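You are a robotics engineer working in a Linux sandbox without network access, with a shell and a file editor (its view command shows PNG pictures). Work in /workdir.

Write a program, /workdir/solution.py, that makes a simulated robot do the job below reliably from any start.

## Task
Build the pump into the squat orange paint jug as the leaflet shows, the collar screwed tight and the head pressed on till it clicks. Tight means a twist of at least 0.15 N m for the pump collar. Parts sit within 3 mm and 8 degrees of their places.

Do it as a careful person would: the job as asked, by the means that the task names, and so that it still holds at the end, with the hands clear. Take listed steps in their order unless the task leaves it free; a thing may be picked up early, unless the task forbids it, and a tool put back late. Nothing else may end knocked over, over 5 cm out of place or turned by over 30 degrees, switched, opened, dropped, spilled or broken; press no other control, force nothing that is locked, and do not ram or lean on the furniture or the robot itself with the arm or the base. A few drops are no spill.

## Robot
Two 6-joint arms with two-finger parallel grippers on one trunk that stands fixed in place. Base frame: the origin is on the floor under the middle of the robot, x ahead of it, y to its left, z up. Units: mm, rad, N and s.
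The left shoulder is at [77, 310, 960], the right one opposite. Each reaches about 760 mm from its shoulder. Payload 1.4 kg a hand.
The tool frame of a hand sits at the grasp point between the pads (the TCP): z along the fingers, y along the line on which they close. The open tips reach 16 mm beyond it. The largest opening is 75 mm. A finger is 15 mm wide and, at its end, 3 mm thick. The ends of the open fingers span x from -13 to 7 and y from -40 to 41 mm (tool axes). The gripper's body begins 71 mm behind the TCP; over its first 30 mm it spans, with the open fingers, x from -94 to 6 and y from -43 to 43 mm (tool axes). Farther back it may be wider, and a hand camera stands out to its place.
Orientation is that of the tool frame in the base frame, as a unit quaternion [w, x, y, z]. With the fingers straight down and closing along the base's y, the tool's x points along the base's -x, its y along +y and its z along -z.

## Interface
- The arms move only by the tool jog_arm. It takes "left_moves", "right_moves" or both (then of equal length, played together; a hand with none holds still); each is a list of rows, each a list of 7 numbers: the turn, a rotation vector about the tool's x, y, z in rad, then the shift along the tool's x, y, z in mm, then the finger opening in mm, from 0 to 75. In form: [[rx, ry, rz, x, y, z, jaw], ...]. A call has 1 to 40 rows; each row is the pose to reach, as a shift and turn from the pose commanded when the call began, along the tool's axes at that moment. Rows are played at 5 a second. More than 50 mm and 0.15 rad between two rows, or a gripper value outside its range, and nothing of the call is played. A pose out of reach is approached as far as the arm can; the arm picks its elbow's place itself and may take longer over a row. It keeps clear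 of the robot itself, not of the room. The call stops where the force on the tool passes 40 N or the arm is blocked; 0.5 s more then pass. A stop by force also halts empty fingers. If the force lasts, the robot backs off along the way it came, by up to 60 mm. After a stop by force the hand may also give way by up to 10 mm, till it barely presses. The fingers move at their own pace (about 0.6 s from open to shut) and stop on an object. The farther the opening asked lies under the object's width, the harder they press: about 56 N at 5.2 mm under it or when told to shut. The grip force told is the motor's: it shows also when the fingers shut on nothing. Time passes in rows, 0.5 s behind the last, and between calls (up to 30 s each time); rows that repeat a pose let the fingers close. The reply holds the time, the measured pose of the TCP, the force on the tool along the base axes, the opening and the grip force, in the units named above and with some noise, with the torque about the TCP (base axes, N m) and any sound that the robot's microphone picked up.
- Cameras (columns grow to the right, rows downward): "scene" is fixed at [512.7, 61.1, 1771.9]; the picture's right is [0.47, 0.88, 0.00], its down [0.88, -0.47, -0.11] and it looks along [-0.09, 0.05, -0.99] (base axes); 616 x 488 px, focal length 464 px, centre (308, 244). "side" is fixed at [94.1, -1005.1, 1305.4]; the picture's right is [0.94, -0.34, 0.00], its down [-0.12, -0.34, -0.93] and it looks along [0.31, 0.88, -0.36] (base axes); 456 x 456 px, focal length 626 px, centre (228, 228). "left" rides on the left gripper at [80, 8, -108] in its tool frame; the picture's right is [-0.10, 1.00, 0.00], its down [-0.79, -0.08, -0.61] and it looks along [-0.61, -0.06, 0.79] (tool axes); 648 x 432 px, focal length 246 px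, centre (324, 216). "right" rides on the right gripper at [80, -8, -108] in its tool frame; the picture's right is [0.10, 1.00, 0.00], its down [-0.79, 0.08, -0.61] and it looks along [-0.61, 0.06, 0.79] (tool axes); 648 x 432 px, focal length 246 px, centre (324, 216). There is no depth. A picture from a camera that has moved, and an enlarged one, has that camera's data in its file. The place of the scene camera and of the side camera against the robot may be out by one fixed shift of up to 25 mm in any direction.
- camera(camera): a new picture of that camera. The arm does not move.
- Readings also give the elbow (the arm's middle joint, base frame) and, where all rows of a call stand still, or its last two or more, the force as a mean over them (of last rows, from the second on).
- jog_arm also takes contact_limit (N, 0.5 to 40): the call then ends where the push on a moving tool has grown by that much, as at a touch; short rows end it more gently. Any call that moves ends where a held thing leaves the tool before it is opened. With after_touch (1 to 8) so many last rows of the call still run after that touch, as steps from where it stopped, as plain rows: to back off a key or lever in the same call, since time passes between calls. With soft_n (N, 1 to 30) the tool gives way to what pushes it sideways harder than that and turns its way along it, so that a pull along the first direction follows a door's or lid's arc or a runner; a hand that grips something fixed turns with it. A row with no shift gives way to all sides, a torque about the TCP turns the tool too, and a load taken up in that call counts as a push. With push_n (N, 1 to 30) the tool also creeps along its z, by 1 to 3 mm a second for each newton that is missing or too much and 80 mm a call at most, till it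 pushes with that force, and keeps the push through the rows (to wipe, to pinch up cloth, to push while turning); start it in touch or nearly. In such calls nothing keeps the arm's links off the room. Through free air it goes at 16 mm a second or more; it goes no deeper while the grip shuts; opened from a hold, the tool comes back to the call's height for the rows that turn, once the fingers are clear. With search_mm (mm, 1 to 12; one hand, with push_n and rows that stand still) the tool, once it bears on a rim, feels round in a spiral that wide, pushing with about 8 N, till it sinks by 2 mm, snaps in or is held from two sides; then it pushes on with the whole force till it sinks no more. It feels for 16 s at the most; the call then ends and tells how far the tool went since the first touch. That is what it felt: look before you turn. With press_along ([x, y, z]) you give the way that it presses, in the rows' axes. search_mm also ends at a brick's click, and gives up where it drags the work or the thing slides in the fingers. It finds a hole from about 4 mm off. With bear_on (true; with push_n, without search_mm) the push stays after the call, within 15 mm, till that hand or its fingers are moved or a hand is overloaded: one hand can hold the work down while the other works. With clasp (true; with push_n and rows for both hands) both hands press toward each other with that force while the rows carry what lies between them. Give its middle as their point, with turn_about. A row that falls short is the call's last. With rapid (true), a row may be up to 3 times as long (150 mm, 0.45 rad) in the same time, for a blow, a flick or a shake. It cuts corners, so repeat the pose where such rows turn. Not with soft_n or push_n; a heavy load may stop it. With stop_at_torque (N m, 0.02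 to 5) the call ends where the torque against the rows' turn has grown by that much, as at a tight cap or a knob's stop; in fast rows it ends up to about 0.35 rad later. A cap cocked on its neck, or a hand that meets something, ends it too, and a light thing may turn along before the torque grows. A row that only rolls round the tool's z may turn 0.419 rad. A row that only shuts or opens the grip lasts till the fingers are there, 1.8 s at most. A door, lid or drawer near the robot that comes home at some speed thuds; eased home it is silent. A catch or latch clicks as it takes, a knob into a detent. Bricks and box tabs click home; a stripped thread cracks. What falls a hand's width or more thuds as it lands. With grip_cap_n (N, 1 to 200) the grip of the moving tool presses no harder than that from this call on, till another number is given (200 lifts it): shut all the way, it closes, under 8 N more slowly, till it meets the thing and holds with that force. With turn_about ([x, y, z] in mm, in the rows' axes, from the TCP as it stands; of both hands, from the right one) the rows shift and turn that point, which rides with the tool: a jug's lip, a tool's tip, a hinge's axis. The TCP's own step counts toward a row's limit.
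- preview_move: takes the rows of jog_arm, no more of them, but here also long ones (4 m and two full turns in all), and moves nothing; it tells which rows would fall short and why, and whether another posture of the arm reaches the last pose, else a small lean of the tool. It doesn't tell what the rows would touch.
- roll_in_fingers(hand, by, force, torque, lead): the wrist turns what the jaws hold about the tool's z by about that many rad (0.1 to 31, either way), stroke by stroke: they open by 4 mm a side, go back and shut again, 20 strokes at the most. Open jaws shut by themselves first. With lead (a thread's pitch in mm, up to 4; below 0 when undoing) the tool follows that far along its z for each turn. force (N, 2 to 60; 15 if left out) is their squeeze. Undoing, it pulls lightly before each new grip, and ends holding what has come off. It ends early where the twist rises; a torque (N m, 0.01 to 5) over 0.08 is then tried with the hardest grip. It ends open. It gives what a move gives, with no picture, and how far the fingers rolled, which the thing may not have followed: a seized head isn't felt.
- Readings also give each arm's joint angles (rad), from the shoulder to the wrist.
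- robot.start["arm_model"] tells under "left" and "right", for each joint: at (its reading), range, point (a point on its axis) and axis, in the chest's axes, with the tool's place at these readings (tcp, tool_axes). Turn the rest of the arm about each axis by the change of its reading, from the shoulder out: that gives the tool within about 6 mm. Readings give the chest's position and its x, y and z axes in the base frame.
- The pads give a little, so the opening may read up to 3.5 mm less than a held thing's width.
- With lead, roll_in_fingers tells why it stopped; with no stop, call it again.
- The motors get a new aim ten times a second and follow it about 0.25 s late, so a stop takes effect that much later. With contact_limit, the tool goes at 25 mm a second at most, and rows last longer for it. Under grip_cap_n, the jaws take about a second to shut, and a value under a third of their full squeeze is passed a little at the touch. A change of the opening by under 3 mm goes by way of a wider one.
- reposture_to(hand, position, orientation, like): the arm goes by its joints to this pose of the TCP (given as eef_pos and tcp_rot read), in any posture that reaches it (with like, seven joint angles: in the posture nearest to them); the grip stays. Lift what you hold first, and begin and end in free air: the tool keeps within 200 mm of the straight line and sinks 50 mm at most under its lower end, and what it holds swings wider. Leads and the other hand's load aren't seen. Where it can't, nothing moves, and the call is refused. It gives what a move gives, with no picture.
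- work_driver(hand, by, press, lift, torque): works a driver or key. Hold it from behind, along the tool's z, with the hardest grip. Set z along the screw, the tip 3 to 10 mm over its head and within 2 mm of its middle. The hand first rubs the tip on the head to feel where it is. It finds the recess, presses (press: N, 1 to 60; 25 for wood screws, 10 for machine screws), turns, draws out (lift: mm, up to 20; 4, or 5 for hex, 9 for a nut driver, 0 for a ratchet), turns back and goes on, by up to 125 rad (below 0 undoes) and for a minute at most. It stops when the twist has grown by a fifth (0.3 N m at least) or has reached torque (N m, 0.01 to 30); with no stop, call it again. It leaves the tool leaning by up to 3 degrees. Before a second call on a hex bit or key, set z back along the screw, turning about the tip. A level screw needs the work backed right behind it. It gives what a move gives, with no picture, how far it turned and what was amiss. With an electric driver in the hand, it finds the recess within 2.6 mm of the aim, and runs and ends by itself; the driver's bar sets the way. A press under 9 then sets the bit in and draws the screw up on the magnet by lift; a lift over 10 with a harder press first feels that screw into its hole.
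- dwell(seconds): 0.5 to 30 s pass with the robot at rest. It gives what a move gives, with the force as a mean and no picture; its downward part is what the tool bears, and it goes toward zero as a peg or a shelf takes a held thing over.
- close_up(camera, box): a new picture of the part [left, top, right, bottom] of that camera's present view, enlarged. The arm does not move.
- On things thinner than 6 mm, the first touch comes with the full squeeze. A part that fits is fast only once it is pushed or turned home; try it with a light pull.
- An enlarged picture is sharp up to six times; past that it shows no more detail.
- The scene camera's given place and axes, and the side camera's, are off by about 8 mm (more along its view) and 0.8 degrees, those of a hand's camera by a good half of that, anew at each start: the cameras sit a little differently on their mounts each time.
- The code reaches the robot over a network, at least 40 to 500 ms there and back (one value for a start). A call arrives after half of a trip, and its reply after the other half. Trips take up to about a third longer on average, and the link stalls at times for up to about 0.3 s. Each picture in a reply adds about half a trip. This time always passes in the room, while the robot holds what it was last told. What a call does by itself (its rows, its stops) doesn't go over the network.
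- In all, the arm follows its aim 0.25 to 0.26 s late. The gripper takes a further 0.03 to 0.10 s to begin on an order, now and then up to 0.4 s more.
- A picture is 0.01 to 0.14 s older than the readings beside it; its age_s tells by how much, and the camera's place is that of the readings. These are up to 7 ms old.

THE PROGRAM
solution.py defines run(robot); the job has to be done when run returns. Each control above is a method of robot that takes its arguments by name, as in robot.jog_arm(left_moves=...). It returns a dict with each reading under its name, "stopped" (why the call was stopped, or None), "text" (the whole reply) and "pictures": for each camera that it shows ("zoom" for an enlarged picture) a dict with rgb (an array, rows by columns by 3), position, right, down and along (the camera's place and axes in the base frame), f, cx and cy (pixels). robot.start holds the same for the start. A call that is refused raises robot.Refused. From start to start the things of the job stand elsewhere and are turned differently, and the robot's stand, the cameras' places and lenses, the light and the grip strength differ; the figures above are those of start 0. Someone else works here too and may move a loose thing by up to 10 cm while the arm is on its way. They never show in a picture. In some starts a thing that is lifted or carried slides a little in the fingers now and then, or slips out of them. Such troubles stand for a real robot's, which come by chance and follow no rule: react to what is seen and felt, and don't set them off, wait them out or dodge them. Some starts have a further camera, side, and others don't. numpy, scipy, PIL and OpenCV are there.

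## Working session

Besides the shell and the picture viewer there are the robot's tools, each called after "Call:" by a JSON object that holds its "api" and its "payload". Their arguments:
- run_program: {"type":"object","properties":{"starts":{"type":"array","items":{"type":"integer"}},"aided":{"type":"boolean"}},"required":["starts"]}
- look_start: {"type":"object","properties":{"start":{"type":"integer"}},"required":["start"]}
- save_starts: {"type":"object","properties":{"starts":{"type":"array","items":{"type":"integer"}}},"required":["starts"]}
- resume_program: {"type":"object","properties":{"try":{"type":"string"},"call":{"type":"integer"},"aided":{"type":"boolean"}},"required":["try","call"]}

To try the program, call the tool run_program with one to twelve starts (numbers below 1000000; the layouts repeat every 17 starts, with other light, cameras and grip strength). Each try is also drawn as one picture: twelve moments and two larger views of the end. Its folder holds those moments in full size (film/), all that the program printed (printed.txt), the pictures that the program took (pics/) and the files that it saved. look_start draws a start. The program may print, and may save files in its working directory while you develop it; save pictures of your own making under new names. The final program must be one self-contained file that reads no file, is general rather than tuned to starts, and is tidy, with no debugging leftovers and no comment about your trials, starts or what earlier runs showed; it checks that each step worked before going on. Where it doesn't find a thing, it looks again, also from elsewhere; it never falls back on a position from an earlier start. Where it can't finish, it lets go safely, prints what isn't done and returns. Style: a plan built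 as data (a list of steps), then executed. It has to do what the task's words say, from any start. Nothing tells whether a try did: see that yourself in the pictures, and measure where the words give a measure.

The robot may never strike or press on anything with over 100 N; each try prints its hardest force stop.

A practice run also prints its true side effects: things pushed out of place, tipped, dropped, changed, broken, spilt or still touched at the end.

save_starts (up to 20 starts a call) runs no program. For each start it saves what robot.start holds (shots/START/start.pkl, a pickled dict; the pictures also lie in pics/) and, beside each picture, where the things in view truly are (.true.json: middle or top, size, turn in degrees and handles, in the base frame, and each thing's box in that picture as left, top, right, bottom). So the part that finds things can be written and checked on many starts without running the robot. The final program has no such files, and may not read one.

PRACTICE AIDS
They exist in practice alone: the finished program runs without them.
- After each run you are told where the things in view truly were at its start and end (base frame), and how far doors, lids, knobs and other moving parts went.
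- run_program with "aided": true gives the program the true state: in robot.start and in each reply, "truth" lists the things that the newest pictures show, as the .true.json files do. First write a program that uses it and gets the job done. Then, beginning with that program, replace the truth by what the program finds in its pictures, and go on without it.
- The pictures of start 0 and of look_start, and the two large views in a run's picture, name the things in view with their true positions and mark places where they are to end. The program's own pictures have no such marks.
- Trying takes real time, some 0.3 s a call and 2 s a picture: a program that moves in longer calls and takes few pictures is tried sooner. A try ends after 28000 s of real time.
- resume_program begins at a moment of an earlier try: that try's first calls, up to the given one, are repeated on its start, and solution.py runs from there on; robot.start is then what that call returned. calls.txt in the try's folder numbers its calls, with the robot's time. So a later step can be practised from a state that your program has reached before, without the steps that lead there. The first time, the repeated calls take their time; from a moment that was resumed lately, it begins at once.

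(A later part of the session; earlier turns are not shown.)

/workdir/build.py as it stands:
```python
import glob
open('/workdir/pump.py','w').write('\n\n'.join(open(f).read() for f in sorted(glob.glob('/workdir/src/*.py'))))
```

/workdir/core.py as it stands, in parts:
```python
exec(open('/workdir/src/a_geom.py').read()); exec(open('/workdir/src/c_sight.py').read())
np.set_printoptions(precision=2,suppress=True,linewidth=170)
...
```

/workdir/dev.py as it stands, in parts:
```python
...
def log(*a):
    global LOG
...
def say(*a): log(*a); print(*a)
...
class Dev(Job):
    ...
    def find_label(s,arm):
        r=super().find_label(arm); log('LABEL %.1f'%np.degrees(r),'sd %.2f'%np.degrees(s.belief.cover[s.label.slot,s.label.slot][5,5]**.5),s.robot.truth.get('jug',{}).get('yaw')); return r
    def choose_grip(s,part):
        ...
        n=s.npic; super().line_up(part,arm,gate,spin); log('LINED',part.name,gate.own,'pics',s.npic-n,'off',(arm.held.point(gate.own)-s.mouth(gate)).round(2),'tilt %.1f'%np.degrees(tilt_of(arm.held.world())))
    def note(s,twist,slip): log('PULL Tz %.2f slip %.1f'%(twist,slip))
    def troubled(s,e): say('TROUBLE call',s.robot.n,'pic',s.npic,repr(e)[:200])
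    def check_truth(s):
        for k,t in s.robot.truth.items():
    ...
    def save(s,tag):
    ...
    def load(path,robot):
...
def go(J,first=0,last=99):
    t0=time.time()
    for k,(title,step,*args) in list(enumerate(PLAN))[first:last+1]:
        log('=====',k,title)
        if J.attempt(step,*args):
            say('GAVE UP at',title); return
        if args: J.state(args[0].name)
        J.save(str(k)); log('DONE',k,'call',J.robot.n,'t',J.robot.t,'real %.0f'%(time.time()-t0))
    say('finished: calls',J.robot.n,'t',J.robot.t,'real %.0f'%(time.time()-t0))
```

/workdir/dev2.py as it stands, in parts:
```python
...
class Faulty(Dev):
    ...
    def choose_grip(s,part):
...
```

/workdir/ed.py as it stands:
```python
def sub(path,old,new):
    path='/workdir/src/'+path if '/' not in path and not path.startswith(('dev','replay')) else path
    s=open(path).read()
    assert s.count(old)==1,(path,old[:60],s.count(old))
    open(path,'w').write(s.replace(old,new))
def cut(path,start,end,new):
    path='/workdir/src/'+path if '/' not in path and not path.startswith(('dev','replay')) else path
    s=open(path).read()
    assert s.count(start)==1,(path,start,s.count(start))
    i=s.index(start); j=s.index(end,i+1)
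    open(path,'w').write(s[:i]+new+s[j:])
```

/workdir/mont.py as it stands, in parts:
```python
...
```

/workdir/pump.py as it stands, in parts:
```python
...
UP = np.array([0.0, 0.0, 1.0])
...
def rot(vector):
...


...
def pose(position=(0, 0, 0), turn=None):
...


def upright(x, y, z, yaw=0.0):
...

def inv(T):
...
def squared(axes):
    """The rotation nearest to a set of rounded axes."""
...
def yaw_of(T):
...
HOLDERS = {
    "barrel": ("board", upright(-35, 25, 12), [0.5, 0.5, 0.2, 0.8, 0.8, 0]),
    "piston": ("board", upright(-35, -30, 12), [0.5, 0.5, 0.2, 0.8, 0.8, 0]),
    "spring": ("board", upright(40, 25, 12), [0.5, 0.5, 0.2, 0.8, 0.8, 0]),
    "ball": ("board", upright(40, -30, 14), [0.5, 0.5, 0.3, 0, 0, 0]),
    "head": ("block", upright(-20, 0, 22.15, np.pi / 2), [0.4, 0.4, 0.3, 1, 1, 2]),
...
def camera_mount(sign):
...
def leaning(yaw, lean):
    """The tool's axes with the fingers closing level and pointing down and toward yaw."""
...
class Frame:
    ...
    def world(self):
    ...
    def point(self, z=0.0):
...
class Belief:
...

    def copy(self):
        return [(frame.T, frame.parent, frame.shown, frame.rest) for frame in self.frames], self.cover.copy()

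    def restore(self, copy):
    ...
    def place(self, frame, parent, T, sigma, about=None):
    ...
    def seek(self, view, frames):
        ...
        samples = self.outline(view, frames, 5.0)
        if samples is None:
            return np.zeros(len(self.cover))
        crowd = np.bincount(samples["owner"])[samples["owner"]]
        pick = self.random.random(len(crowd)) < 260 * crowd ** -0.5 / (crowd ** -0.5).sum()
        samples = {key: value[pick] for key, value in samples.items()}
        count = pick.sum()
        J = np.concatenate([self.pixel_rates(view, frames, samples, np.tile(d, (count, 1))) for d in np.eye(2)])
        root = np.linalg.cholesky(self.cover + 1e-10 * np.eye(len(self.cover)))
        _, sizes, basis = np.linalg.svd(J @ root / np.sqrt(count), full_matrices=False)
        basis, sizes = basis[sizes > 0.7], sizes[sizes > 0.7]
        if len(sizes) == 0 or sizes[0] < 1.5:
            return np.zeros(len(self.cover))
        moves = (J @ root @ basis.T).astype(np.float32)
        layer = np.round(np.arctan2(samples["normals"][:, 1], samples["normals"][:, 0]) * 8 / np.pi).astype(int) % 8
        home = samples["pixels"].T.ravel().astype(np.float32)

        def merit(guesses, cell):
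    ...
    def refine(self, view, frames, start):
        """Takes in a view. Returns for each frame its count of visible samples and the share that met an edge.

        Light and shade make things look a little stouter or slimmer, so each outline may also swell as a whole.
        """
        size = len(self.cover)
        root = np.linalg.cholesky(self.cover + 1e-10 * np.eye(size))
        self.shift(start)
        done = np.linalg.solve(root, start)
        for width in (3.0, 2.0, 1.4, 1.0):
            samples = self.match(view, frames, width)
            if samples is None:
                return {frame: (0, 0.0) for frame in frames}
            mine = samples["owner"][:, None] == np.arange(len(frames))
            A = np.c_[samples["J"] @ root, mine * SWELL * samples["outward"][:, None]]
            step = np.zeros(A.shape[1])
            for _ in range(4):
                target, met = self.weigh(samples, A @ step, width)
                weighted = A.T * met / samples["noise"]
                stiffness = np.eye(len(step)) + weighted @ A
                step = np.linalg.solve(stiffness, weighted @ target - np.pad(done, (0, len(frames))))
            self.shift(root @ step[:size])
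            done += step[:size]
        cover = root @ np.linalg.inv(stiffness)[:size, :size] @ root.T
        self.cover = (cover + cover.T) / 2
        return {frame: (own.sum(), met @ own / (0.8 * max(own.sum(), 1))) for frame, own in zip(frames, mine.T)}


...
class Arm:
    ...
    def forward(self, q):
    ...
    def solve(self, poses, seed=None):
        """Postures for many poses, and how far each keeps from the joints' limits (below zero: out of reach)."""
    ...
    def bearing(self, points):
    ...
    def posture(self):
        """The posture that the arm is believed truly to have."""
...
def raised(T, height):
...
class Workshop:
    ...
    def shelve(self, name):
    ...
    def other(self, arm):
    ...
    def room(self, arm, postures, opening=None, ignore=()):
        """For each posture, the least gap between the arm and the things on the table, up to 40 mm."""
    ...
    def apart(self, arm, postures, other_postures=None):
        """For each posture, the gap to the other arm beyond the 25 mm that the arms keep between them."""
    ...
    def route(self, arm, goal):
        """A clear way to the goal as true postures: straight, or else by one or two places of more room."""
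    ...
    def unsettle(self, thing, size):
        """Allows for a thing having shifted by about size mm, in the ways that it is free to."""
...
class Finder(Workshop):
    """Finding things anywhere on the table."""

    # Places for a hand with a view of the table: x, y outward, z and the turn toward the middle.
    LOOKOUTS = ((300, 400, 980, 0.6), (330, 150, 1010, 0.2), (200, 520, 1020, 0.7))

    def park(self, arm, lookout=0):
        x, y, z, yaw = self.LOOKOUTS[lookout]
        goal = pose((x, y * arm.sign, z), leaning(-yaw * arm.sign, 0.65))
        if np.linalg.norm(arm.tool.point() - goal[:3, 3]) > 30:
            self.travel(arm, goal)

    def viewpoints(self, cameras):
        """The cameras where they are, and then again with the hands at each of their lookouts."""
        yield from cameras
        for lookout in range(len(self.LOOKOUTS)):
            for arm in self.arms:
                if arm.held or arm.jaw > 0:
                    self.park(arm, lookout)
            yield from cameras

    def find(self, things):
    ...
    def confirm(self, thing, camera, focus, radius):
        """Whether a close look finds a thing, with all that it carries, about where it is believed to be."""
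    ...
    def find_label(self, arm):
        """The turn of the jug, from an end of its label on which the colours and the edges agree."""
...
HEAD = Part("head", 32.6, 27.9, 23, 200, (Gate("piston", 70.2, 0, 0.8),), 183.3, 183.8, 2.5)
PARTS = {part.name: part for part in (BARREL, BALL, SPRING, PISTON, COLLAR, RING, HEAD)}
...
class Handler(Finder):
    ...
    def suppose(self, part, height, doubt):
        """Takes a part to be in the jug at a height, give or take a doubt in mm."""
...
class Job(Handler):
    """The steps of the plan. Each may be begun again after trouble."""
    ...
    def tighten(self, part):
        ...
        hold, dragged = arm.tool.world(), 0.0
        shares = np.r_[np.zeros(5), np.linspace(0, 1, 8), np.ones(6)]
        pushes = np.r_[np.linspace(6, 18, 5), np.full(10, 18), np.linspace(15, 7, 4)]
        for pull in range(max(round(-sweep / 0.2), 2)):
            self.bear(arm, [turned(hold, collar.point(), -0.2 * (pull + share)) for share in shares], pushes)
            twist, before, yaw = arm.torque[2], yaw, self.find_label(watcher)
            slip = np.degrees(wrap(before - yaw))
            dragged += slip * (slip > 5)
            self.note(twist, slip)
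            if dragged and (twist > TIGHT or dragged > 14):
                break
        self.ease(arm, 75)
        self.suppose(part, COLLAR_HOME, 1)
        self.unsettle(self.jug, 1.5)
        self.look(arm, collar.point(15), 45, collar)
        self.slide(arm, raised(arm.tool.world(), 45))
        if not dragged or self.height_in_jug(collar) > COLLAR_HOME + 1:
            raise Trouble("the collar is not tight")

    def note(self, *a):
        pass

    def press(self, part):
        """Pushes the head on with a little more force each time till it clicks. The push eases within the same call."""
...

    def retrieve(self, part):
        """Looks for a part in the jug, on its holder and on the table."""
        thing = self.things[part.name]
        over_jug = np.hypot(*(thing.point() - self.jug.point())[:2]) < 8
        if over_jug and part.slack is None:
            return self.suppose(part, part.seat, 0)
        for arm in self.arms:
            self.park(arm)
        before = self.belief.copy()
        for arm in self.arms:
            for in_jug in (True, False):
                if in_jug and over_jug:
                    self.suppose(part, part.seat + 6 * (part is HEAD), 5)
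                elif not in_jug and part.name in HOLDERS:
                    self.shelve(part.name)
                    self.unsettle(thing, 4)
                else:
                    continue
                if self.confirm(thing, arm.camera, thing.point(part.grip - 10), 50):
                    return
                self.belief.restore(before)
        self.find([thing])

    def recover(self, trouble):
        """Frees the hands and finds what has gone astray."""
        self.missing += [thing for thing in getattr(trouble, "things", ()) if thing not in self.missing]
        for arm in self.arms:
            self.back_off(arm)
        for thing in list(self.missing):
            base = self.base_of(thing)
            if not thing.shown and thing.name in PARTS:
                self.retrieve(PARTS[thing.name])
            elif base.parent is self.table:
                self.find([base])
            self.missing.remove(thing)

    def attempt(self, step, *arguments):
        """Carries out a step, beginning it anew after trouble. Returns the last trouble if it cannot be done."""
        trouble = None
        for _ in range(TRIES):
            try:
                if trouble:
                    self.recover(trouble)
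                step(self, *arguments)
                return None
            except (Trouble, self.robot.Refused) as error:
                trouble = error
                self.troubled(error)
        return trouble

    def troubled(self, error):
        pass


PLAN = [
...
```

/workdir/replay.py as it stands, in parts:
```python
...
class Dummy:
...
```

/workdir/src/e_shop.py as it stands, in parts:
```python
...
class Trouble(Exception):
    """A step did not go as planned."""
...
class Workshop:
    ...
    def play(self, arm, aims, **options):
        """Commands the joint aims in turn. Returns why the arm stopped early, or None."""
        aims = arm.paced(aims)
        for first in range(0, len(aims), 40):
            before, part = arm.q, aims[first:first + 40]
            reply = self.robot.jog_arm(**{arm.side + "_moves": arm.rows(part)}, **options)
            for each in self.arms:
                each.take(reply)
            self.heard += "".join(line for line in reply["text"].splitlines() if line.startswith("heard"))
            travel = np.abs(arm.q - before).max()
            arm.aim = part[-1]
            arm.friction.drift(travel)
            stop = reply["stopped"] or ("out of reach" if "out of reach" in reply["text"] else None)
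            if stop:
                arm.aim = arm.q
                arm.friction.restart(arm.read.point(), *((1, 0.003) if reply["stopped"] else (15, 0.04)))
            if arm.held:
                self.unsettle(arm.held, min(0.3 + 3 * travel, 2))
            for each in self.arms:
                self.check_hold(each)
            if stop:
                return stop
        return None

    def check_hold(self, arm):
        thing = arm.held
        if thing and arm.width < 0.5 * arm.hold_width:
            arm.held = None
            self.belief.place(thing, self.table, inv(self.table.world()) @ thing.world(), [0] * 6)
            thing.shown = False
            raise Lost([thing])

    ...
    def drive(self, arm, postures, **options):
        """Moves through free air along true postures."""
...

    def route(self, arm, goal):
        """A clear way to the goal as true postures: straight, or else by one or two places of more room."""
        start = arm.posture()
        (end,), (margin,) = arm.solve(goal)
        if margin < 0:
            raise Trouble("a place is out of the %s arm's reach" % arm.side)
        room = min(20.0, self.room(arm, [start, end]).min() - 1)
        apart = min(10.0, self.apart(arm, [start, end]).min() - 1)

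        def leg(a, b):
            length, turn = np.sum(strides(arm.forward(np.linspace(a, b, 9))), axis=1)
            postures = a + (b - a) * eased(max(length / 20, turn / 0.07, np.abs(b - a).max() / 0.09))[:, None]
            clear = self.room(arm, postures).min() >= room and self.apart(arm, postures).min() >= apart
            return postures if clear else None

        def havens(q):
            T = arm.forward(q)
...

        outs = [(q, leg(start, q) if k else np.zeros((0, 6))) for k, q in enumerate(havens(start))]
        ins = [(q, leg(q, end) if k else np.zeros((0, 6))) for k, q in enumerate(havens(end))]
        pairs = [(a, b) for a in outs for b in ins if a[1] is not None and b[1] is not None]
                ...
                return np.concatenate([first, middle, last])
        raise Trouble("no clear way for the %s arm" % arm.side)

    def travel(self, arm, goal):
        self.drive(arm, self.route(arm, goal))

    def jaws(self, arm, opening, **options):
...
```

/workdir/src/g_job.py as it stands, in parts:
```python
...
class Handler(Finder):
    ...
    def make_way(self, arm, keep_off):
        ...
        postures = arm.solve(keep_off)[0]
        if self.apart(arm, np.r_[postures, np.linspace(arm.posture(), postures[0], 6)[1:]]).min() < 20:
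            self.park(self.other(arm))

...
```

```bash
cd /workdir && cat > t28.py <<'E'
from replay import *
J=Job(Dummy(0))
for arm in J.arms:
    for x,y,z,yaw in list(J.LOOKOUTS)+[(300,560,1000,.9),(330,560,960,.9),(400,480,980,.9),(420,430,980,1.0),(380,520,980,1.0)]:
        g=pose((x,y*arm.sign,z),leaning(-yaw*arm.sign,.65)); q,m=arm.solve(g); print(arm.side,x,y,z,yaw,q.round(2),'%.2f'%m[0])
E
python3 t28.py; grep -n "TROUBLE\|INJECT" runs/035_start3005/dev.log; ls runs/035_start3005/*.jpg | wc -l; grep -n "scene" runs/035_start3005/dev.log | tail -5 | cut -c1-200
```

```text
left 300 400 980 0.6 [[-0.6 -0.2  2.1  1.1  1.  -1.2]] 0.48
left 330 150 1010 0.2 [[ 0.6 -0.3  2.   0.8  1.8  0.3]] 0.74
left 200 520 1020 0.7 [[-1.2  0.1  1.6  1.7  1.  -2. ]] -0.17
left 300 560 1000 0.9 [[-1.   0.5  1.2  1.7  1.  -2. ]] -0.17
left 330 560 960 0.9 [[-0.9  0.5  1.3  1.5  0.9 -1.9]] 0.00
left 400 480 980 0.9 [[-0.7  0.4  1.4  1.4  0.9 -1.6]] 0.17
left 420 430 980 1.0 [[-0.5  0.4  1.4  1.3  0.9 -1.5]] 0.21
left 380 520 980 1.0 [[-0.8  0.5  1.2  1.6  0.9 -1.8]] -0.05
right 300 400 980 0.6 [[-0.6 -0.2  2.1  1.1  1.  -1.2]] 0.48
right 330 150 1010 0.2 [[ 0.6 -0.3  2.   0.8  1.8  0.3]] 0.74
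right 200 520 1020 0.7 [[-1.2  0.1  1.6  1.7  1.  -2. ]] -0.17
right 300 560 1000 0.9 [[-1.   0.5  1.2  1.7  1.  -2. ]] -0.17
right 330 560 960 0.9 [[-0.9  0.5  1.3  1.5  0.9 -1.9]] 0.00
right 400 480 980 0.9 [[-0.7  0.4  1.4  1.4  0.9 -1.6]] 0.17
right 420 430 980 1.0 [[-0.5  0.4  1.4  1.3  0.9 -1.5]] 0.21
right 380 520 980 1.0 [[-0.8  0.5  1.2  1.6  0.9 -1.8]] -0.05
30:INJECT low barrel call 20
32:TROUBLE call 23 pic 11 Lost('it has lost the barrel')
95:INJECT low ball call 74
97:TROUBLE call 77 pic 30 Lost('it has lost the ball')
122:TROUBLE call 93 pic 41 Trouble("a place is out of the left arm's reach")
147:TROUBLE call 108 pic 52 Trouble("a place is out of the left arm's reach")
172:TROUBLE call 123 pic 63 Trouble("a place is out of the left arm's reach")
197:TROUBLE call 138 pic 74 Trouble("a place is out of the left arm's reach")
74
178:SPOT ball scene False [475.7 119.  769.2] yaw -67 None
183:p068 #131 scene f604 0.3s dtool jug:44/0.98 barrel:60/0.94 spring:30/0.90 piston:40/0.98 collar:78/0.92 ring:34/0.93 head:58/0.95 board:192/0.88 block:77/0.96
184:SPOT ball scene False [475.7 119.  769.2] yaw -67 None
191:p071 #136 scene f604 0.3s dtool jug:44/0.98 barrel:60/0.94 spring:30/0.90 piston:40/0.98 collar:78/0.91 ring:34/0.93 head:58/0.96 board:192/0.89 block:77/0.97
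192:SPOT ball scene False [475.7 119.  769.2] yaw -67 None
```

```bash
cd /workdir && sed -n 95,122p runs/035_start3005/dev.log | cut -c1-150; python3 - <<'E'
from PIL import Image
import pickle,cv2
ims=[]
for k in (30,31,32,33):
    d=pickle.load(open('runs/035_start3005/p%03d.pkl'%k,'rb')); im=Image.fromarray(cv2.imdecode(d['jpg'],1)); print(k,d['cam'],im.size)
    ims.append(im.resize((648,int(648*im.height/im.width))))
W=Image.new('RGB',(1296,950))
for k,i in enumerate(ims): W.paste(i,(k%2*648,k//2*432))
W.save('v/m.png')
E
```

```text
INJECT low ball call 74
  #75 drive r 6 asked [-0. -0. 18.] err [-0.6 -0.4 -4.2] F [ 0.7 -0.2 -1.7] w 12.6 q3 1.6
TROUBLE call 77 pic 30 Lost('it has lost the ball')
  #78 jaws r 14.0 -> 13.8 F [ 0.1 -0.3 -1. ] grip 0.1
  #80 drive r 39 asked [-170.9 -514.5  193. ] err [-0.1  0.9  2.5] F [ 1.5 -1.1  1.5] w 13.8 q3 2.1
p030 #81 left f1473 0.8s dtool [-3.   1.  -0.6] jug:78/0.82 ball:26/0.39 spring:190/0.91 piston:166/0.96 collar:68/0.97 board:728/0.92
p031 #82 right f1473 0.7s dtool [ 0.8  0.1 -2.4] jug:82/0.94 ball:18/0.63 spring:88/0.87 piston:116/0.98 collar:222/0.98 board:557/0.91
p032 #83 scene f604 0.5s dtool jug:45/0.98 barrel:60/0.93 spring:30/0.90 piston:40/0.98 collar:78/0.92 ring:34/0.93 head:58/0.95 board:192/0.88 block:
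SPOT ball scene False [475.7 119.  767.8] yaw -67 None
p033 #84 left f245 0.8s dtool [-2.   2.  -1.5] jug:29/0.97 spring:28/0.96 piston:38/0.94 collar:49/0.98 ring:32/0.91 head:47/0.92 board:157/0.95 block
SPOT ball left False [475.7 119.  767.8] yaw -67 None
p034 #85 right f245 0.7s dtool [ 1.1 -0.7  2.3] jug:54/0.95 barrel:41/0.91 spring:26/0.87 piston:34/0.98 collar:55/0.96 ring:38/0.97 head:53/0.96 boar
SPOT ball right False [475.7 119.  767.4] yaw -67 None
p035 #86 scene f604 0.4s dtool jug:44/0.98 barrel:60/0.93 spring:30/0.90 piston:40/0.97 collar:78/0.92 ring:34/0.93 head:58/0.95 board:192/0.89 block:
SPOT ball scene False [475.7 119.  767.4] yaw -67 None
p036 #87 left f245 0.4s dtool [ 0.1  0.  -0.1] jug:29/0.98 spring:28/0.95 piston:38/0.95 collar:49/0.97 ring:32/0.92 head:47/0.92 board:158/0.95 block
SPOT ball left False [475.7 119.  767.4] yaw -67 None
p037 #88 right f245 0.4s dtool [-0.   0.   0.2] jug:54/0.95 barrel:41/0.92 spring:26/0.88 piston:34/0.98 collar:55/0.94 ring:38/0.97 head:52/0.95 boar
SPOT ball right False [475.7 119.  767.3] yaw -67 None
  #89 drive l 19 asked [  32.5 -251.7   31.1] err [0.2 1.9 2.2] F [-0.4  1.  -1.6] w 40.8 q3 2.0
  #90 drive r 19 asked [ 29.4 249.8  26. ] err [-0.1 -3.   0.7] F [ 0.8  0.3 -1.1] w 13.8 q3 2.0
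p038 #91 scene f604 0.3s dtool jug:44/0.98 barrel:60/0.94 spring:30/0.90 piston:40/0.98 collar:78/0.91 ring:34/0.93 head:58/0.95 board:192/0.89 block:
SPOT ball scene False [475.7 119.  767.4] yaw -67 None
p039 #92 left f245 0.7s dtool [-0.9  2.2  3.6] jug:61/0.97 barrel:46/0.98 spring:31/0.92 piston:47/0.98 collar:70/0.97 ring:34/0.96 head:54/0.96 board
SPOT ball left False [475.7 119.  767.5] yaw -67 None
p040 #93 right f245 0.7s dtool [-0.1  0.8  0.9] jug:65/0.98 barrel:49/0.95 spring:30/0.93 piston:39/0.99 collar:82/0.97 head:64/0.97 board:176/0.97 bl
SPOT ball right False [475.7 119.  768. ] yaw -67 None
TROUBLE call 93 pic 41 Trouble("a place is out of the left arm's reach")
30 left (648, 432)
31 right (648, 432)
32 scene (616, 488)
33 left (648, 432)
```

View /workdir/v/m.png

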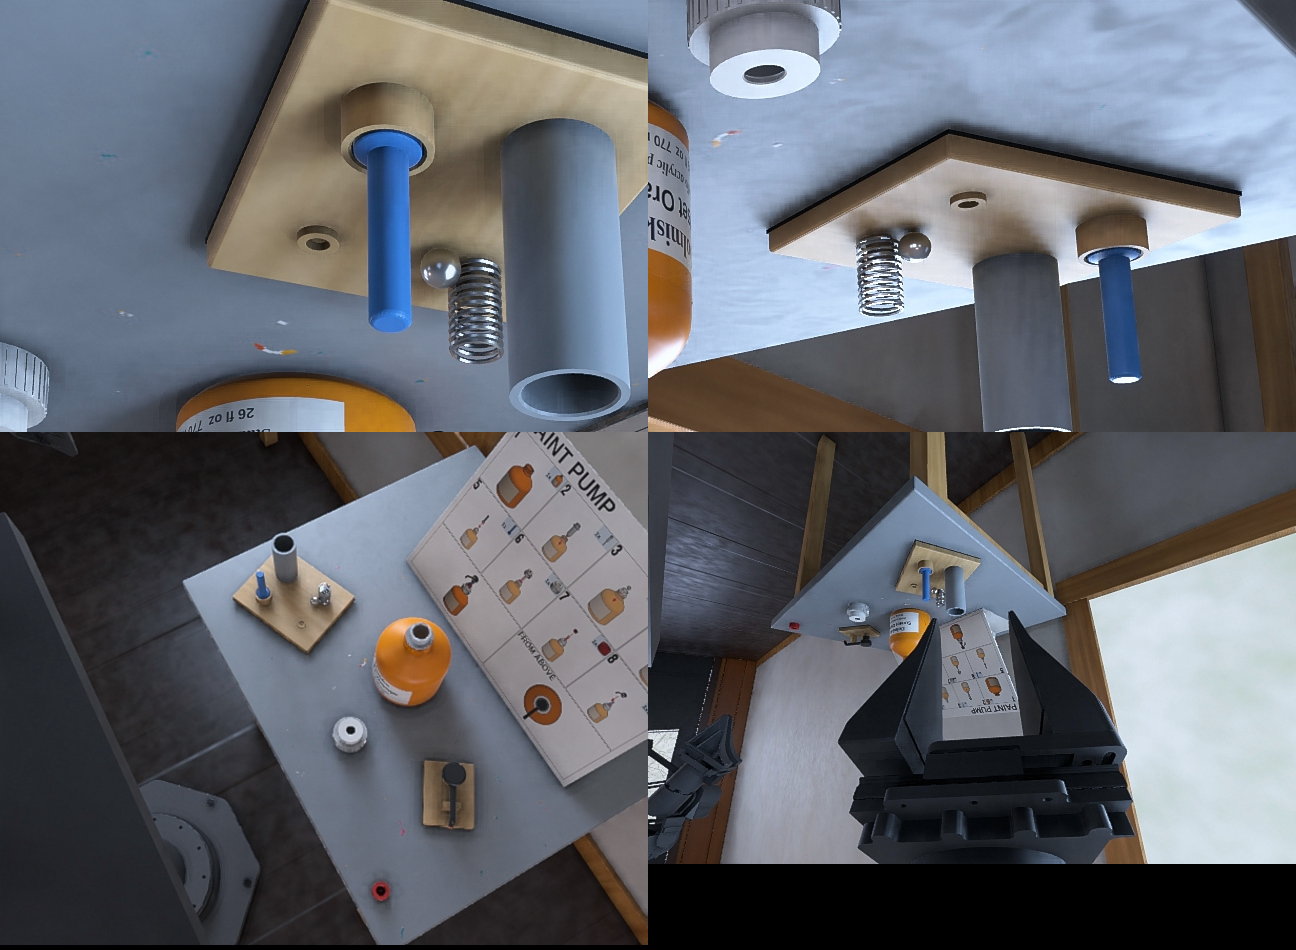

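```bash
cd /workdir && cp -r src src_old3 && python3 - <<'E'
from ed import *
sub('f_find.py',"(200, 520, 1020, 0.7))","(420, 430, 980, 1.0))")
sub('f_find.py',"""                if arm.held or arm.jaw > 0:
                    self.park(arm, lookout)
""","""                if arm.held or arm.jaw > 0:
                    with suppress(Trouble):
                        self.park(arm, lookout)
""")
cut('g_job.py','    def retrieve(self, part):','    def recover(self','''    def retrieve(self, part):
        """Looks for a part in the jug or on its holder, and then all over the table."""
        thing = self.things[part.name]
        over_jug = np.hypot(*(thing.point() - self.jug.point())[:2]) < 8
        if over_jug and part.slack is None:
            return self.suppose(part, part.seat, 0)
        if over_jug or part.name in HOLDERS:
            for camera in self.viewpoints([arm.camera for arm in self.arms], 1):
                before = self.belief.copy()
                if over_jug:
                    self.suppose(part, part.seat + 6 * (part is HEAD), 5)
                else:
                    self.shelve(part.name)
                    self.unsettle(thing, 4)
                if self.confirm(thing, camera, thing.point(part.grip - 10), 50):
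                    return
                self.belief.restore(before)
        self.find([thing])

''')
sub('f_find.py','''    def viewpoints(self, cameras):
        """The cameras where they are, and then again with the hands at each of their lookouts."""
        yield from cameras
        for lookout in range(len(self.LOOKOUTS)):''','''    def viewpoints(self, cameras, lookouts=len(LOOKOUTS)):
        """The cameras where they are, and then again with the hands at each of so many lookouts."""
        yield from cameras
        for lookout in range(lookouts):''')
sub('g_job.py',"            self.note(twist, slip)\n","")
sub('g_job.py',"    def note(self, *a):\n        pass\n\n","")
sub('g_job.py',"                self.troubled(error)\n","")
sub('g_job.py',"\n    def troubled(self, error):\n        pass\n","")
sub('c_sight.py',"        root = np.linalg.cholesky(self.cover + 1e-10 * np.eye(len(self.cover)))\n","        root = self.root()\n")
sub('c_sight.py',"        root = np.linalg.cholesky(self.cover + 1e-10 * np.eye(size))\n","        root = self.root()\n")
sub('c_sight.py',"    def copy(self):","""    def root(self):
        sizes, ways = np.linalg.eigh(self.cover)
        return ways * np.sqrt(sizes.clip(0) + 1e-10)

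    def copy(self):""")
sub('dev.py',"    def note(s,twist,slip): log('PULL Tz %.2f slip %.1f'%(twist,slip))\n","")
sub('dev.py',"    def troubled(s,e): say('TROUBLE call',s.robot.n,'pic',s.npic,repr(e)[:200])\n","    def recover(s,e): say('TROUBLE call',s.robot.n,'pic',s.npic,repr(e)[:200]); super().recover(e)\n")
sub('dev.py',"""        if J.attempt(step,*args):
            say('GAVE UP at',title); return""","""        e=J.attempt(step,*args)
        if e:
            say('GAVE UP at',title,repr(e)); return""")
sub('dev.py',"""        r=super().find_label(arm); log('LABEL""","""        if s.other(arm).jaw==0: log('PULL Tz %.2f slip 0'%s.other(arm).torque[2])
        r=super().find_label(arm); log('LABEL""")
E
python3 build.py; cat summ.py; cat slides.py; sed -n 1,60p src/a_geom.py; awk 'length>125' pump.py | wc -l; python3 -m pyflakes pump.py 2>&1 | head
```

```text
import sys,glob,re
for r in sorted(glob.glob('/workdir/runs/%s*'%sys.argv[1])):
    try: L=open(r+'/dev.log').read().splitlines()
    except: continue
    c=[l.split()[1][:4]+':'+l.split()[-1] for l in L if l.startswith('CATCH')]
    t=[l[8:110] for l in L if l.startswith(('TROUBLE','GAVE'))]
    lined=[int(l.split()[4]) for l in L if l.startswith('LINED')]
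    print(r.split('/')[-1],L[-1][:50],'| maxpics',max(lined or [0]),'| catches',' '.join(c))
    for x in t: print('     ',x)
import re,sys,glob,numpy as np
for f in sorted(sum([glob.glob('runs/%s*/dev.log'%a) for a in sys.argv[1:]],[])):
    step=''; out=[]
    for l in open(f):
        if l.startswith('====='): step=l.split()[1]
        m=re.match(r'(p\d+) #(\d+) (\w+) .*held \[([^\]]*)\]',l)
        if m:
            v=np.array(m.group(4).split(),float)
            if np.linalg.norm(v[:3])>3.5 or abs(v[4])>4: out.append('s%s %s %s(%.0f,%.0f,%.0f°)'%(step,m.group(1),m.group(3)[0],v[0],v[2],v[4]))
    print(f[5:-8],len(out),'; '.join(out[:9]))
from contextlib import suppress
from dataclasses import dataclass

import cv2
import numpy as np
from scipy.spatial import ConvexHull
from scipy.spatial.distance import cdist
from scipy.spatial.transform import Rotation

UP = np.array([0.0, 0.0, 1.0])


# ---------------------------------------------------------------- rigid motions

def rot(vector):
    return cv2.Rodrigues(np.asarray(vector, float).reshape(3, 1))[0]


def rotvec(matrix):
    return Rotation.from_matrix(matrix[:3, :3]).as_rotvec()


def pose(position=(0, 0, 0), turn=None):
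    T = np.eye(4)
    T[:3, 3] = position
    if turn is not None:
        T[:3, :3] = turn
    return T


def upright(x, y, z, yaw=0.0):
    return pose((x, y, z), rot(UP * yaw))


def inv(T):
    return pose(-T[:3, :3].T @ T[:3, 3], T[:3, :3].T)


def apply(T, points):
    return np.asarray(points, float) @ T[:3, :3].T + T[:3, 3]


def squared(axes):
    """The rotation nearest to a set of rounded axes."""
    u, _, v = np.linalg.svd(axes)
    return u @ v


def nudge(twist):
    return pose(twist[:3], rot(twist[3:]))


def twist_of(T):
    return np.r_[T[:3, 3], rotvec(T)]


def unit(v):
    v = np.asarray(v, float)
    return v / np.maximum(np.linalg.norm(v, axis=-1, keepdims=True), 1e-12)

5
python3.13: No module named pyflakes
```

```bash
cd /workdir && cp pump.py solution.py && cp pump.py pump_036.py
```

```text
(no output)
```

Call:
{"api": "run_program", "payload": {"starts": [4000,4001,4002,4003]}}

```text
start 4000: the program ran to its end; ended at 826 s after 368 calls; force stops 0; side effects: none; picture: runs/036_start4000/film.png
truly, at the start (base frame, mm): squat paint jug middle [555.0, -93.0, 807.0], turned -116.0 degrees; pump barrel middle [507.0, 103.0, 820.0], turned -93.0 degrees; valve ball middle [448.0, 32.0, 761.0], turned 177.0 degrees; pump spring middle [503.0, 29.0, 769.0], turned 177.0 degrees; pump piston middle [452.0, 107.0, 787.0], turned 177.0 degrees; dose ring middle [427.0, -298.0, 746.0], turned -175.0 degrees; pump collar middle [437.0, -189.0, 756.0], turned -74.0 degrees; pump head middle [570.0, -241.0, 776.0], turned -18.0 degrees; drying board middle [480.0, 70.0, 787.0], turned -93.0 degrees; peg block middle [572.0, -235.0, 758.0], turned -108.0 degrees
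truly, at the end (base frame, mm): squat paint jug middle [553.0, -93.0, 807.0], turned -124.0 degrees; pump barrel middle [553.0, -94.0, 820.0], turned -116.0 degrees; valve ball middle [553.0, -94.0, 821.0], turned -170.0 degrees; pump spring middle [553.0, -95.0, 848.0], turned 151.0 degrees; pump piston middle [553.0, -94.0, 900.0], turned 83.0 degrees; dose ring middle [553.0, -93.0, 900.0], turned -155.0 degrees; pump collar middle [553.0, -93.0, 877.0], turned 90.0 degrees; pump head middle [531.0, -79.0, 937.0], turned -124.0 degrees; peg block middle [572.0, -235.0, 758.0], turned -108.0 degrees; drying board middle [479.0, 70.0, 787.0], turned -92.0 degrees
The pump is built into the jug.

start 4001: the program ran to its end; ended at 804 s after 356 calls; force stops 0; side effects: none; picture: runs/036_start4001/film.png
truly, at the start (base frame, mm): squat paint jug middle [599.0, -41.0, 807.0], turned -85.0 degrees; pump barrel middle [482.0, 173.0, 820.0], turned -93.0 degrees; valve ball middle [423.0, 101.0, 761.0], turned 177.0 degrees; pump spring middle [478.0, 98.0, 769.0], turned 177.0 degrees; pump piston middle [427.0, 176.0, 787.0], turned 177.0 degrees; dose ring middle [394.0, -185.0, 746.0], turned -156.0 degrees; pump collar middle [465.0, -59.0, 756.0], turned -100.0 degrees; pump head middle [577.0, -188.0, 776.0], turned -2.0 degrees; drying board middle [455.0, 140.0, 787.0], turned -93.0 degrees
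truly, at the end (base frame, mm): squat paint jug middle [598.0, -39.0, 807.0], turned -94.0 degrees; pump barrel middle [598.0, -39.0, 820.0], turned -121.0 degrees; valve ball middle [598.0, -39.0, 821.0], turned 150.0 degrees; pump spring middle [598.0, -39.0, 848.0], turned 140.0 degrees; pump piston middle [598.0, -39.0, 900.0], turned 159.0 degrees; dose ring middle [598.0, -39.0, 900.0], turned -109.0 degrees; pump collar middle [598.0, -39.0, 877.0], turned 56.0 degrees; pump head middle [571.0, -37.0, 936.0], turned -93.0 degrees; drying board middle [455.0, 140.0, 787.0], turned -93.0 degrees; peg block middle [575.0, -182.0, 758.0], turned -90.0 degrees
The pump is built into the jug.

start 4002: the program ran to its end; ended at 786 s after 365 calls; force stops 0; side effects: none; picture: runs/036_start4002/film.png
truly, at the start (base frame, mm): squat paint jug middle [556.0, -31.0, 807.0], turned -69.0 degrees; pump barrel middle [542.0, 193.0, 820.0], turned -74.0 degrees; valve ball middle [509.0, 106.0, 761.0], turned -164.0 degrees; pump spring middle [562.0, 121.0, 769.0], turned -164.0 degrees; pump piston middle [489.0, 178.0, 787.0], turned -164.0 degrees; dose ring middle [455.0, -281.0, 746.0], turned -176.0 degrees; pump collar middle [476.0, -218.0, 756.0], turned -109.0 degrees; pump head middle [569.0, -271.0, 776.0], turned 5.0 degrees; peg block middle [569.0, -264.0, 758.0], turned -85.0 degrees
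truly, at the end (base frame, mm): squat paint jug middle [555.0, -28.0, 807.0], turned -82.0 degrees; valve ball middle [556.0, -28.0, 821.0], turned 153.0 degrees; pump spring middle [555.0, -28.0, 848.0], turned 136.0 degrees; pump piston middle [555.0, -28.0, 900.0], turned 149.0 degrees; dose ring middle [555.0, -28.0, 900.0], turned -147.0 degrees; pump collar middle [555.0, -28.0, 877.0], turned 65.0 degrees; pump head middle [529.0, -32.0, 936.0], turned -81.0 degrees; peg block middle [569.0, -264.0, 758.0], turned -85.0 degrees; drying board middle [526.0, 153.0, 787.0], turned -73.0 degrees
The pump is built into the jug.

start 4003: the program ran to its end; ended at 707 s after 301 calls; force stops 0; side effects: none; picture: runs/036_start4003/film.png
truly, at the start (base frame, mm): squat paint jug middle [538.0, -79.0, 807.0], turned -73.0 degrees; pump barrel middle [578.0, 125.0, 820.0], turned -114.0 degrees; valve ball middle [497.0, 80.0, 761.0], turned 156.0 degrees; pump spring middle [547.0, 57.0, 769.0], turned 156.0 degrees; pump piston middle [528.0, 148.0, 787.0], turned 156.0 degrees; dose ring middle [389.0, -267.0, 746.0], turned 167.0 degrees; pump collar middle [405.0, -188.0, 756.0], turned -80.0 degrees; pump head middle [521.0, -277.0, 776.0], turned 6.0 degrees; peg block middle [521.0, -270.0, 758.0], turned -84.0 degrees
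truly, at the end (base frame, mm): squat paint jug middle [535.0, -78.0, 807.0], turned -86.0 degrees; pump barrel middle [535.0, -78.0, 820.0], turned -165.0 degrees; valve ball middle [535.0, -78.0, 821.0], turned 116.0 degrees; pump spring middle [535.0, -79.0, 848.0], turned 127.0 degrees; pump piston middle [535.0, -78.0, 900.0], turned 103.0 degrees; dose ring middle [535.0, -78.0, 900.0], turned 145.0 degrees; pump collar middle [535.0, -78.0, 877.0], turned -16.0 degrees; pump head middle [521.0, -277.0, 776.0], turned 6.0 degrees; peg block middle [521.0, -270.0, 758.0], turned -84.0 degrees; drying board middle [539.0, 105.0, 787.0], turned -113.0 degrees
Stopped because no clear way for the right arm. Not done: press the head on till it clicks; turn the spout over the label; take the hands clear.
```

```bash
cd /workdir && ls runs/036_start4003 runs/036_start4003/pics | head -20; ls runs/036_start4003/pics | tail -12; tail -28 runs/036_start4003/calls.txt | cut -c1-200
```

```text
runs/036_start4003:
calls.txt
film
film.png
pics
printed.txt
solution.py

runs/036_start4003/pics:
000_left.json
000_left.png
000_right.json
000_right.png
000_scene.json
000_scene.png
000_side.json
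000_side.png
004_scene.json
004_scene.png
005_zoom.json
329_left.json
329_left.png
330_zoom.json
330_zoom.png
334_zoom.json
334_zoom.png
335_zoom.json
335_zoom.png
343_zoom.json
343_zoom.png
344_zoom.json
344_zoom.png
274 625.9 s jog_arm
275 627.3 s jog_arm
276 628.8 s jog_arm
277 630.3 s jog_arm
278 631.8 s jog_arm
279 633.9 s jog_arm
280 636.9 s jog_arm
281 637.1 s close_up
282 644.8 s jog_arm
283 644.9 s camera
284 652.6 s jog_arm
285 652.7 s camera
286 653.7 s close_up
287 657.0 s jog_arm
288 658.5 s jog_arm
289 660.0 s jog_arm
290 660.1 s close_up
291 661.1 s close_up
292 664.5 s jog_arm
293 666.8 s jog_arm
294 669.1 s jog_arm
295 671.2 s jog_arm
296 672.4 s jog_arm
297 675.1 s jog_arm
298 675.3 s close_up
299 676.4 s close_up
300 699.5 s jog_arm
301 706.8 s jog_arm
```

View /workdir/runs/036_start4003/film.png

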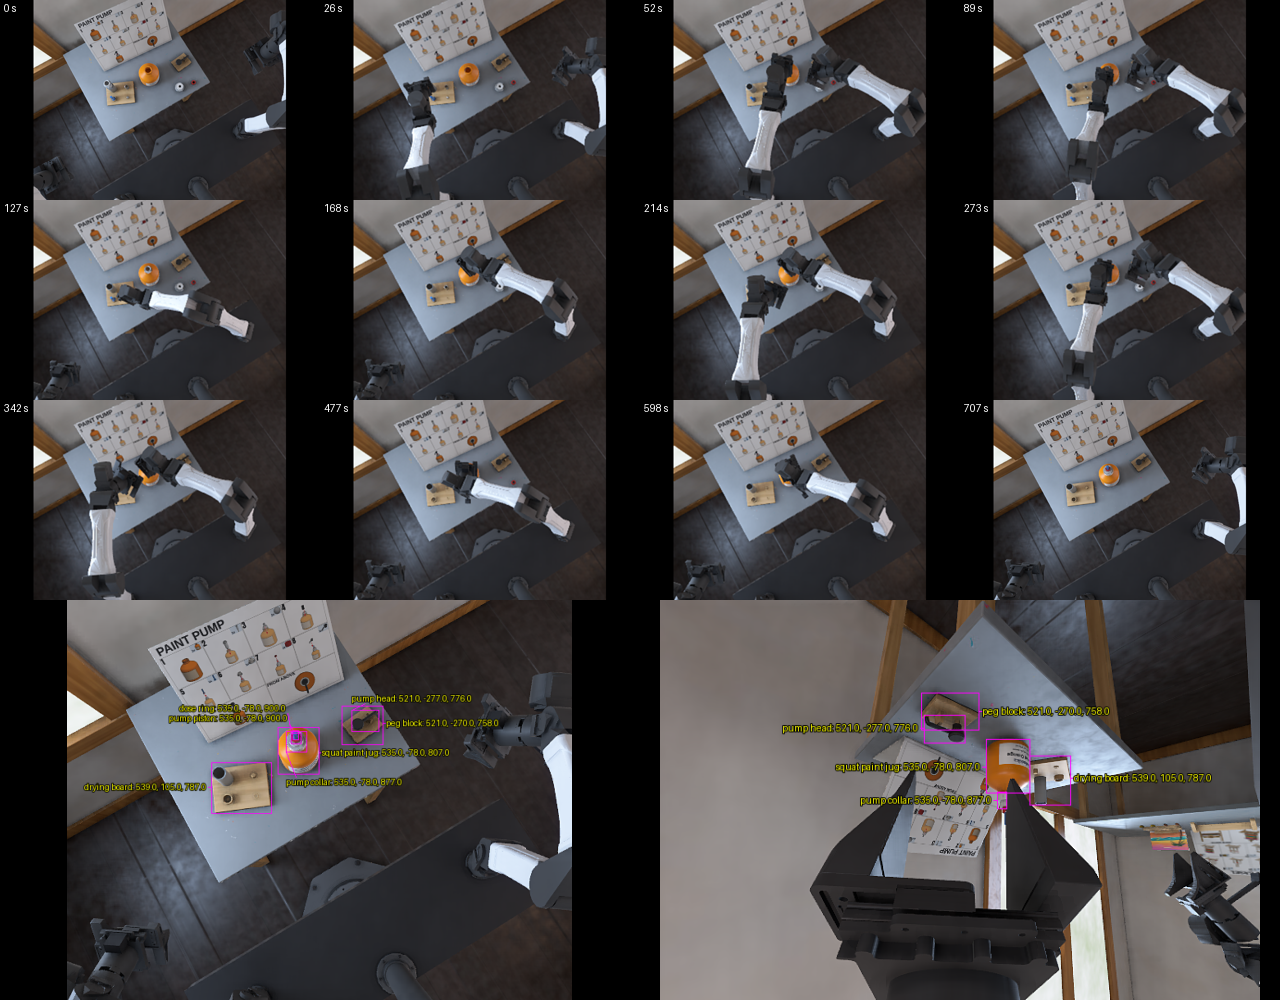

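```bash
cd /workdir && cat > t29.py <<'E'
from replay import *
import json
J=Job(Dummy(4003))
T=J.things
def put(n,x,y,yaw): J.belief.place(T[n],J.table,upright(x,y,0,np.radians(yaw)),[0]*6)
put('jug',535,-78,0); put('board',539,105,-113); put('block',521,-270,-84)
for n,p in PARTS.items():
    if n!='head': J.suppose(p,p.seat if n!='collar' else 122,0)
for f in ('343_zoom','344_zoom'):
    d=json.load(open('runs/036_start4003/pics/%s.json'%f)); print({k:v for k,v in d.items() if k in('camera','position','along','of')})
    C=pose(d['position'],squared(np.transpose([d['right'],d['down'],d['along']])))
    arm=J.arms[0] if f.startswith('343') else J.arms[1]
    arm.read.T=C@inv(camera_mount(arm.sign)); arm.tool.T=np.eye(4); arm.q=arm.solve(arm.read.T)[0][0]; print(arm.side,arm.tool.point(),arm.q.round(2))
J.arms[1].width=J.arms[1].jaw=36
print(T['head'].point(),np.degrees(yaw_of(T['head'].world())))
arm,grip=J.choose_grip(HEAD); thing=T['head']
goal=raised(thing.world()@grip,HEAD.height-HEAD.grip+14.5+30); arm.jaw=62
np.set_printoptions(precision=2)
end=arm.solve(goal); print(arm.side,goal[:3,3],'lean',np.degrees(np.arccos(-grip[2,2])),'yaw',np.degrees(np.arctan2(goal[1,2],goal[0,2])),end)
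Q=np.linspace(arm.posture(),end[0][0],12); print('room',J.room(arm,Q)); print('apart',J.apart(arm,Q))
try: print(len(J.route(arm,goal)))
except Trouble as e: print(e)
pickle.dump((J,goal),open('v/j4003.pkl','wb'))
E
python3 t29.py
```

```text
{'position': [398.5, 124.6, 1030.8], 'along': [0.5138, -0.8478, -0.1316]}
left [ 467.4   11.  1010.8] [ 0.6  0.4  1.4  0.6  1.3 -0.3]
{'position': [423.7, -158.5, 964.3], 'along': [0.8129, 0.5689, -0.1248]}
right [532.7 -82.2 945.2] [ 0.4  0.5  1.6  0.3  1.5 -0.1]
[ 518.9 -250.1  762.1] 5.9999999999999964
right [ 515.15 -255.68  841.97] lean 45.0 yaw 56.0 (array([[-0.07,  0.55,  1.8 ,  0.33,  0.91, -0.88]]), array([0.73]))
room [22.37  6.91  1.21  9.54 19.28 32.44 40.   40.   40.   40.   40.   39.91]
apart [ 10.74  27.87  43.01  56.97  69.54  82.74  96.73 111.42 126.56 141.97 157.52 173.12]
no clear way for the right arm
```

```bash
cd /workdir && cat > t30.py <<'E'
from replay import *
J,goal=pickle.load(open('v/j4003.pkl','rb')); arm=J.arms[1]
np.set_printoptions(precision=1)
q=arm.posture(); T=arm.forward(q); inward = -rot(UP * arm.bearing(T[:3, 3]))[:, 0]
for up,back in ((50, 0), (60, 50), (120, 30), (0, 80), (130, 110), (200, 60), (60, 170), (220, 160)):
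    p,m=arm.solve(pose(UP*up+inward*back)@T,q); Q=np.linspace(q,p[0],8); print(up,back,'%.2f'%m[0],J.room(arm,Q),J.apart(arm,Q))
E
python3 t30.py
```

```text
50 0 1.01 [22.4 22.9 24.7 28.2 32.8 38.2 40.  40. ] [10.7 10.   9.8 10.  10.2  9.   6.8  5.1]
60 50 1.03 [22.4 24.1 29.3 36.9 40.  40.  40.  40. ] [10.7  9.7  7.9  5.1  3.2  0.6 -1.9 -2.8]
120 30 0.77 [22.4 26.1 37.5 40.  40.  40.  40.  40. ] [10.7  9.7  8.8  4.   2.6  0.4  1.2 -1.1]
0 80 0.80 [22.4 24.2 27.8 31.9 38.6 40.  40.  40. ] [10.7  9.7  7.6  5.4  2.   0.5  1.1  3.8]
130 110 0.78 [22.4 30.4 40.  40.  40.  40.  40.  40. ] [10.7  8.1  2.7 -2.4 -1.1 -0.5  6.9 20.9]
200 60 0.41 [22.4 33.5 40.  40.  40.  40.  40.  40. ] [10.7 10.2  4.   1.9  2.1  2.  12.  22.3]
60 170 0.67 [22.4 32.4 40.  40.  40.  40.  40.  40. ] [10.7  6.3  0.3  0.1  4.8 17.3 35.7 56.8]
220 160 0.39 [22.4 39.8 40.  40.  40.  40.  40.  40. ] [10.7  7.5  0.  -2.5  6.9 25.1 44.5 71.7]
```

```bash
cd /workdir && python3 - <<'E'
from ed import *
sub('e_shop.py','''    def route(self, arm, goal):
        """A clear way to the goal as true postures: straight, or else by one or two places of more room."""''','''    def route(self, arm, goal, spare):
        """A way to the goal with so many mm to spare, as true postures: straight, or by one or two places of more room."""''')
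sub('e_shop.py','''        room = min(20.0, self.room(arm, [start, end]).min() - 1)
        apart = min(10.0, self.apart(arm, [start, end]).min() - 1)
''','''        room = min(spare, self.room(arm, [start, end]).min() - 1)
        apart = min(spare, self.apart(arm, [start, end]).min() + spare / 2 - 1) - 10
''')
sub('e_shop.py','''        raise Trouble("no clear way for the %s arm" % arm.side)

    def travel(self, arm, goal):
        self.drive(arm, self.route(arm, goal))
''','''        return None

    def travel(self, arm, goal):
        for spare in (20, 12, 6):
            postures = self.route(arm, goal, spare)
            if postures is not None:
                return self.drive(arm, postures)
        raise Trouble("no clear way for the %s arm" % arm.side)
''')
sub('g_job.py',"np.linspace(arm.posture(), postures[0], 6)[1:]]).min() < 20","np.linspace(arm.posture(), postures[0], 6)]).min() < 20")
E
python3 build.py; ls shots/3; python3 -c "
import json;d=json.load(open('shots/3/pics/000_scene.true.json'));print(d if isinstance(d,dict) and 0 else str(d)[:900])"
```

```text
pics
start.pkl
{'time_s': 0.0, 'things': [{'name': 'squat paint jug', 'centre': [601.0, -25.0, 807.0], 'size': [104.0, 104.0, 134.0], 'yaw': -86.0, 'tilt': 0, 'foot_top_z': [740.0, 874.0], 'box': [374, 179, 448, 262]}, {'name': 'pump barrel', 'centre': [474.0, 198.0, 820.0], 'size': [37.0, 35.0, 137.0], 'yaw': -105.0, 'tilt': 0, 'foot_top_z': [752.0, 889.0], 'box': [266, 93, 290, 129]}, {'name': 'valve ball', 'centre': [401.0, 139.0, 761.0], 'size': [14.0, 14.0, 14.0], 'yaw': 165.0, 'tilt': 0, 'foot_top_z': [754.0, 768.0], 'box': [248, 186, 257, 194]}, {'name': 'pump spring', 'centre': [455.0, 125.0, 769.0], 'size': [19.0, 18.0, 34.0], 'yaw': 165.0, 'tilt': 0, 'foot_top_z': [752.0, 786.0], 'box':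 [280, 173, 292, 193]}, {'name': 'pump piston', 'centre': [421.0, 212.0, 787.0], 'size': [20.0, 20.0, 70.0], 'yaw': 165.0, 'tilt': 0, 'foot_top_z': [752.0, 822.0], 'box': [241, 128, 253, 156]}, {'name': 'dose r
```

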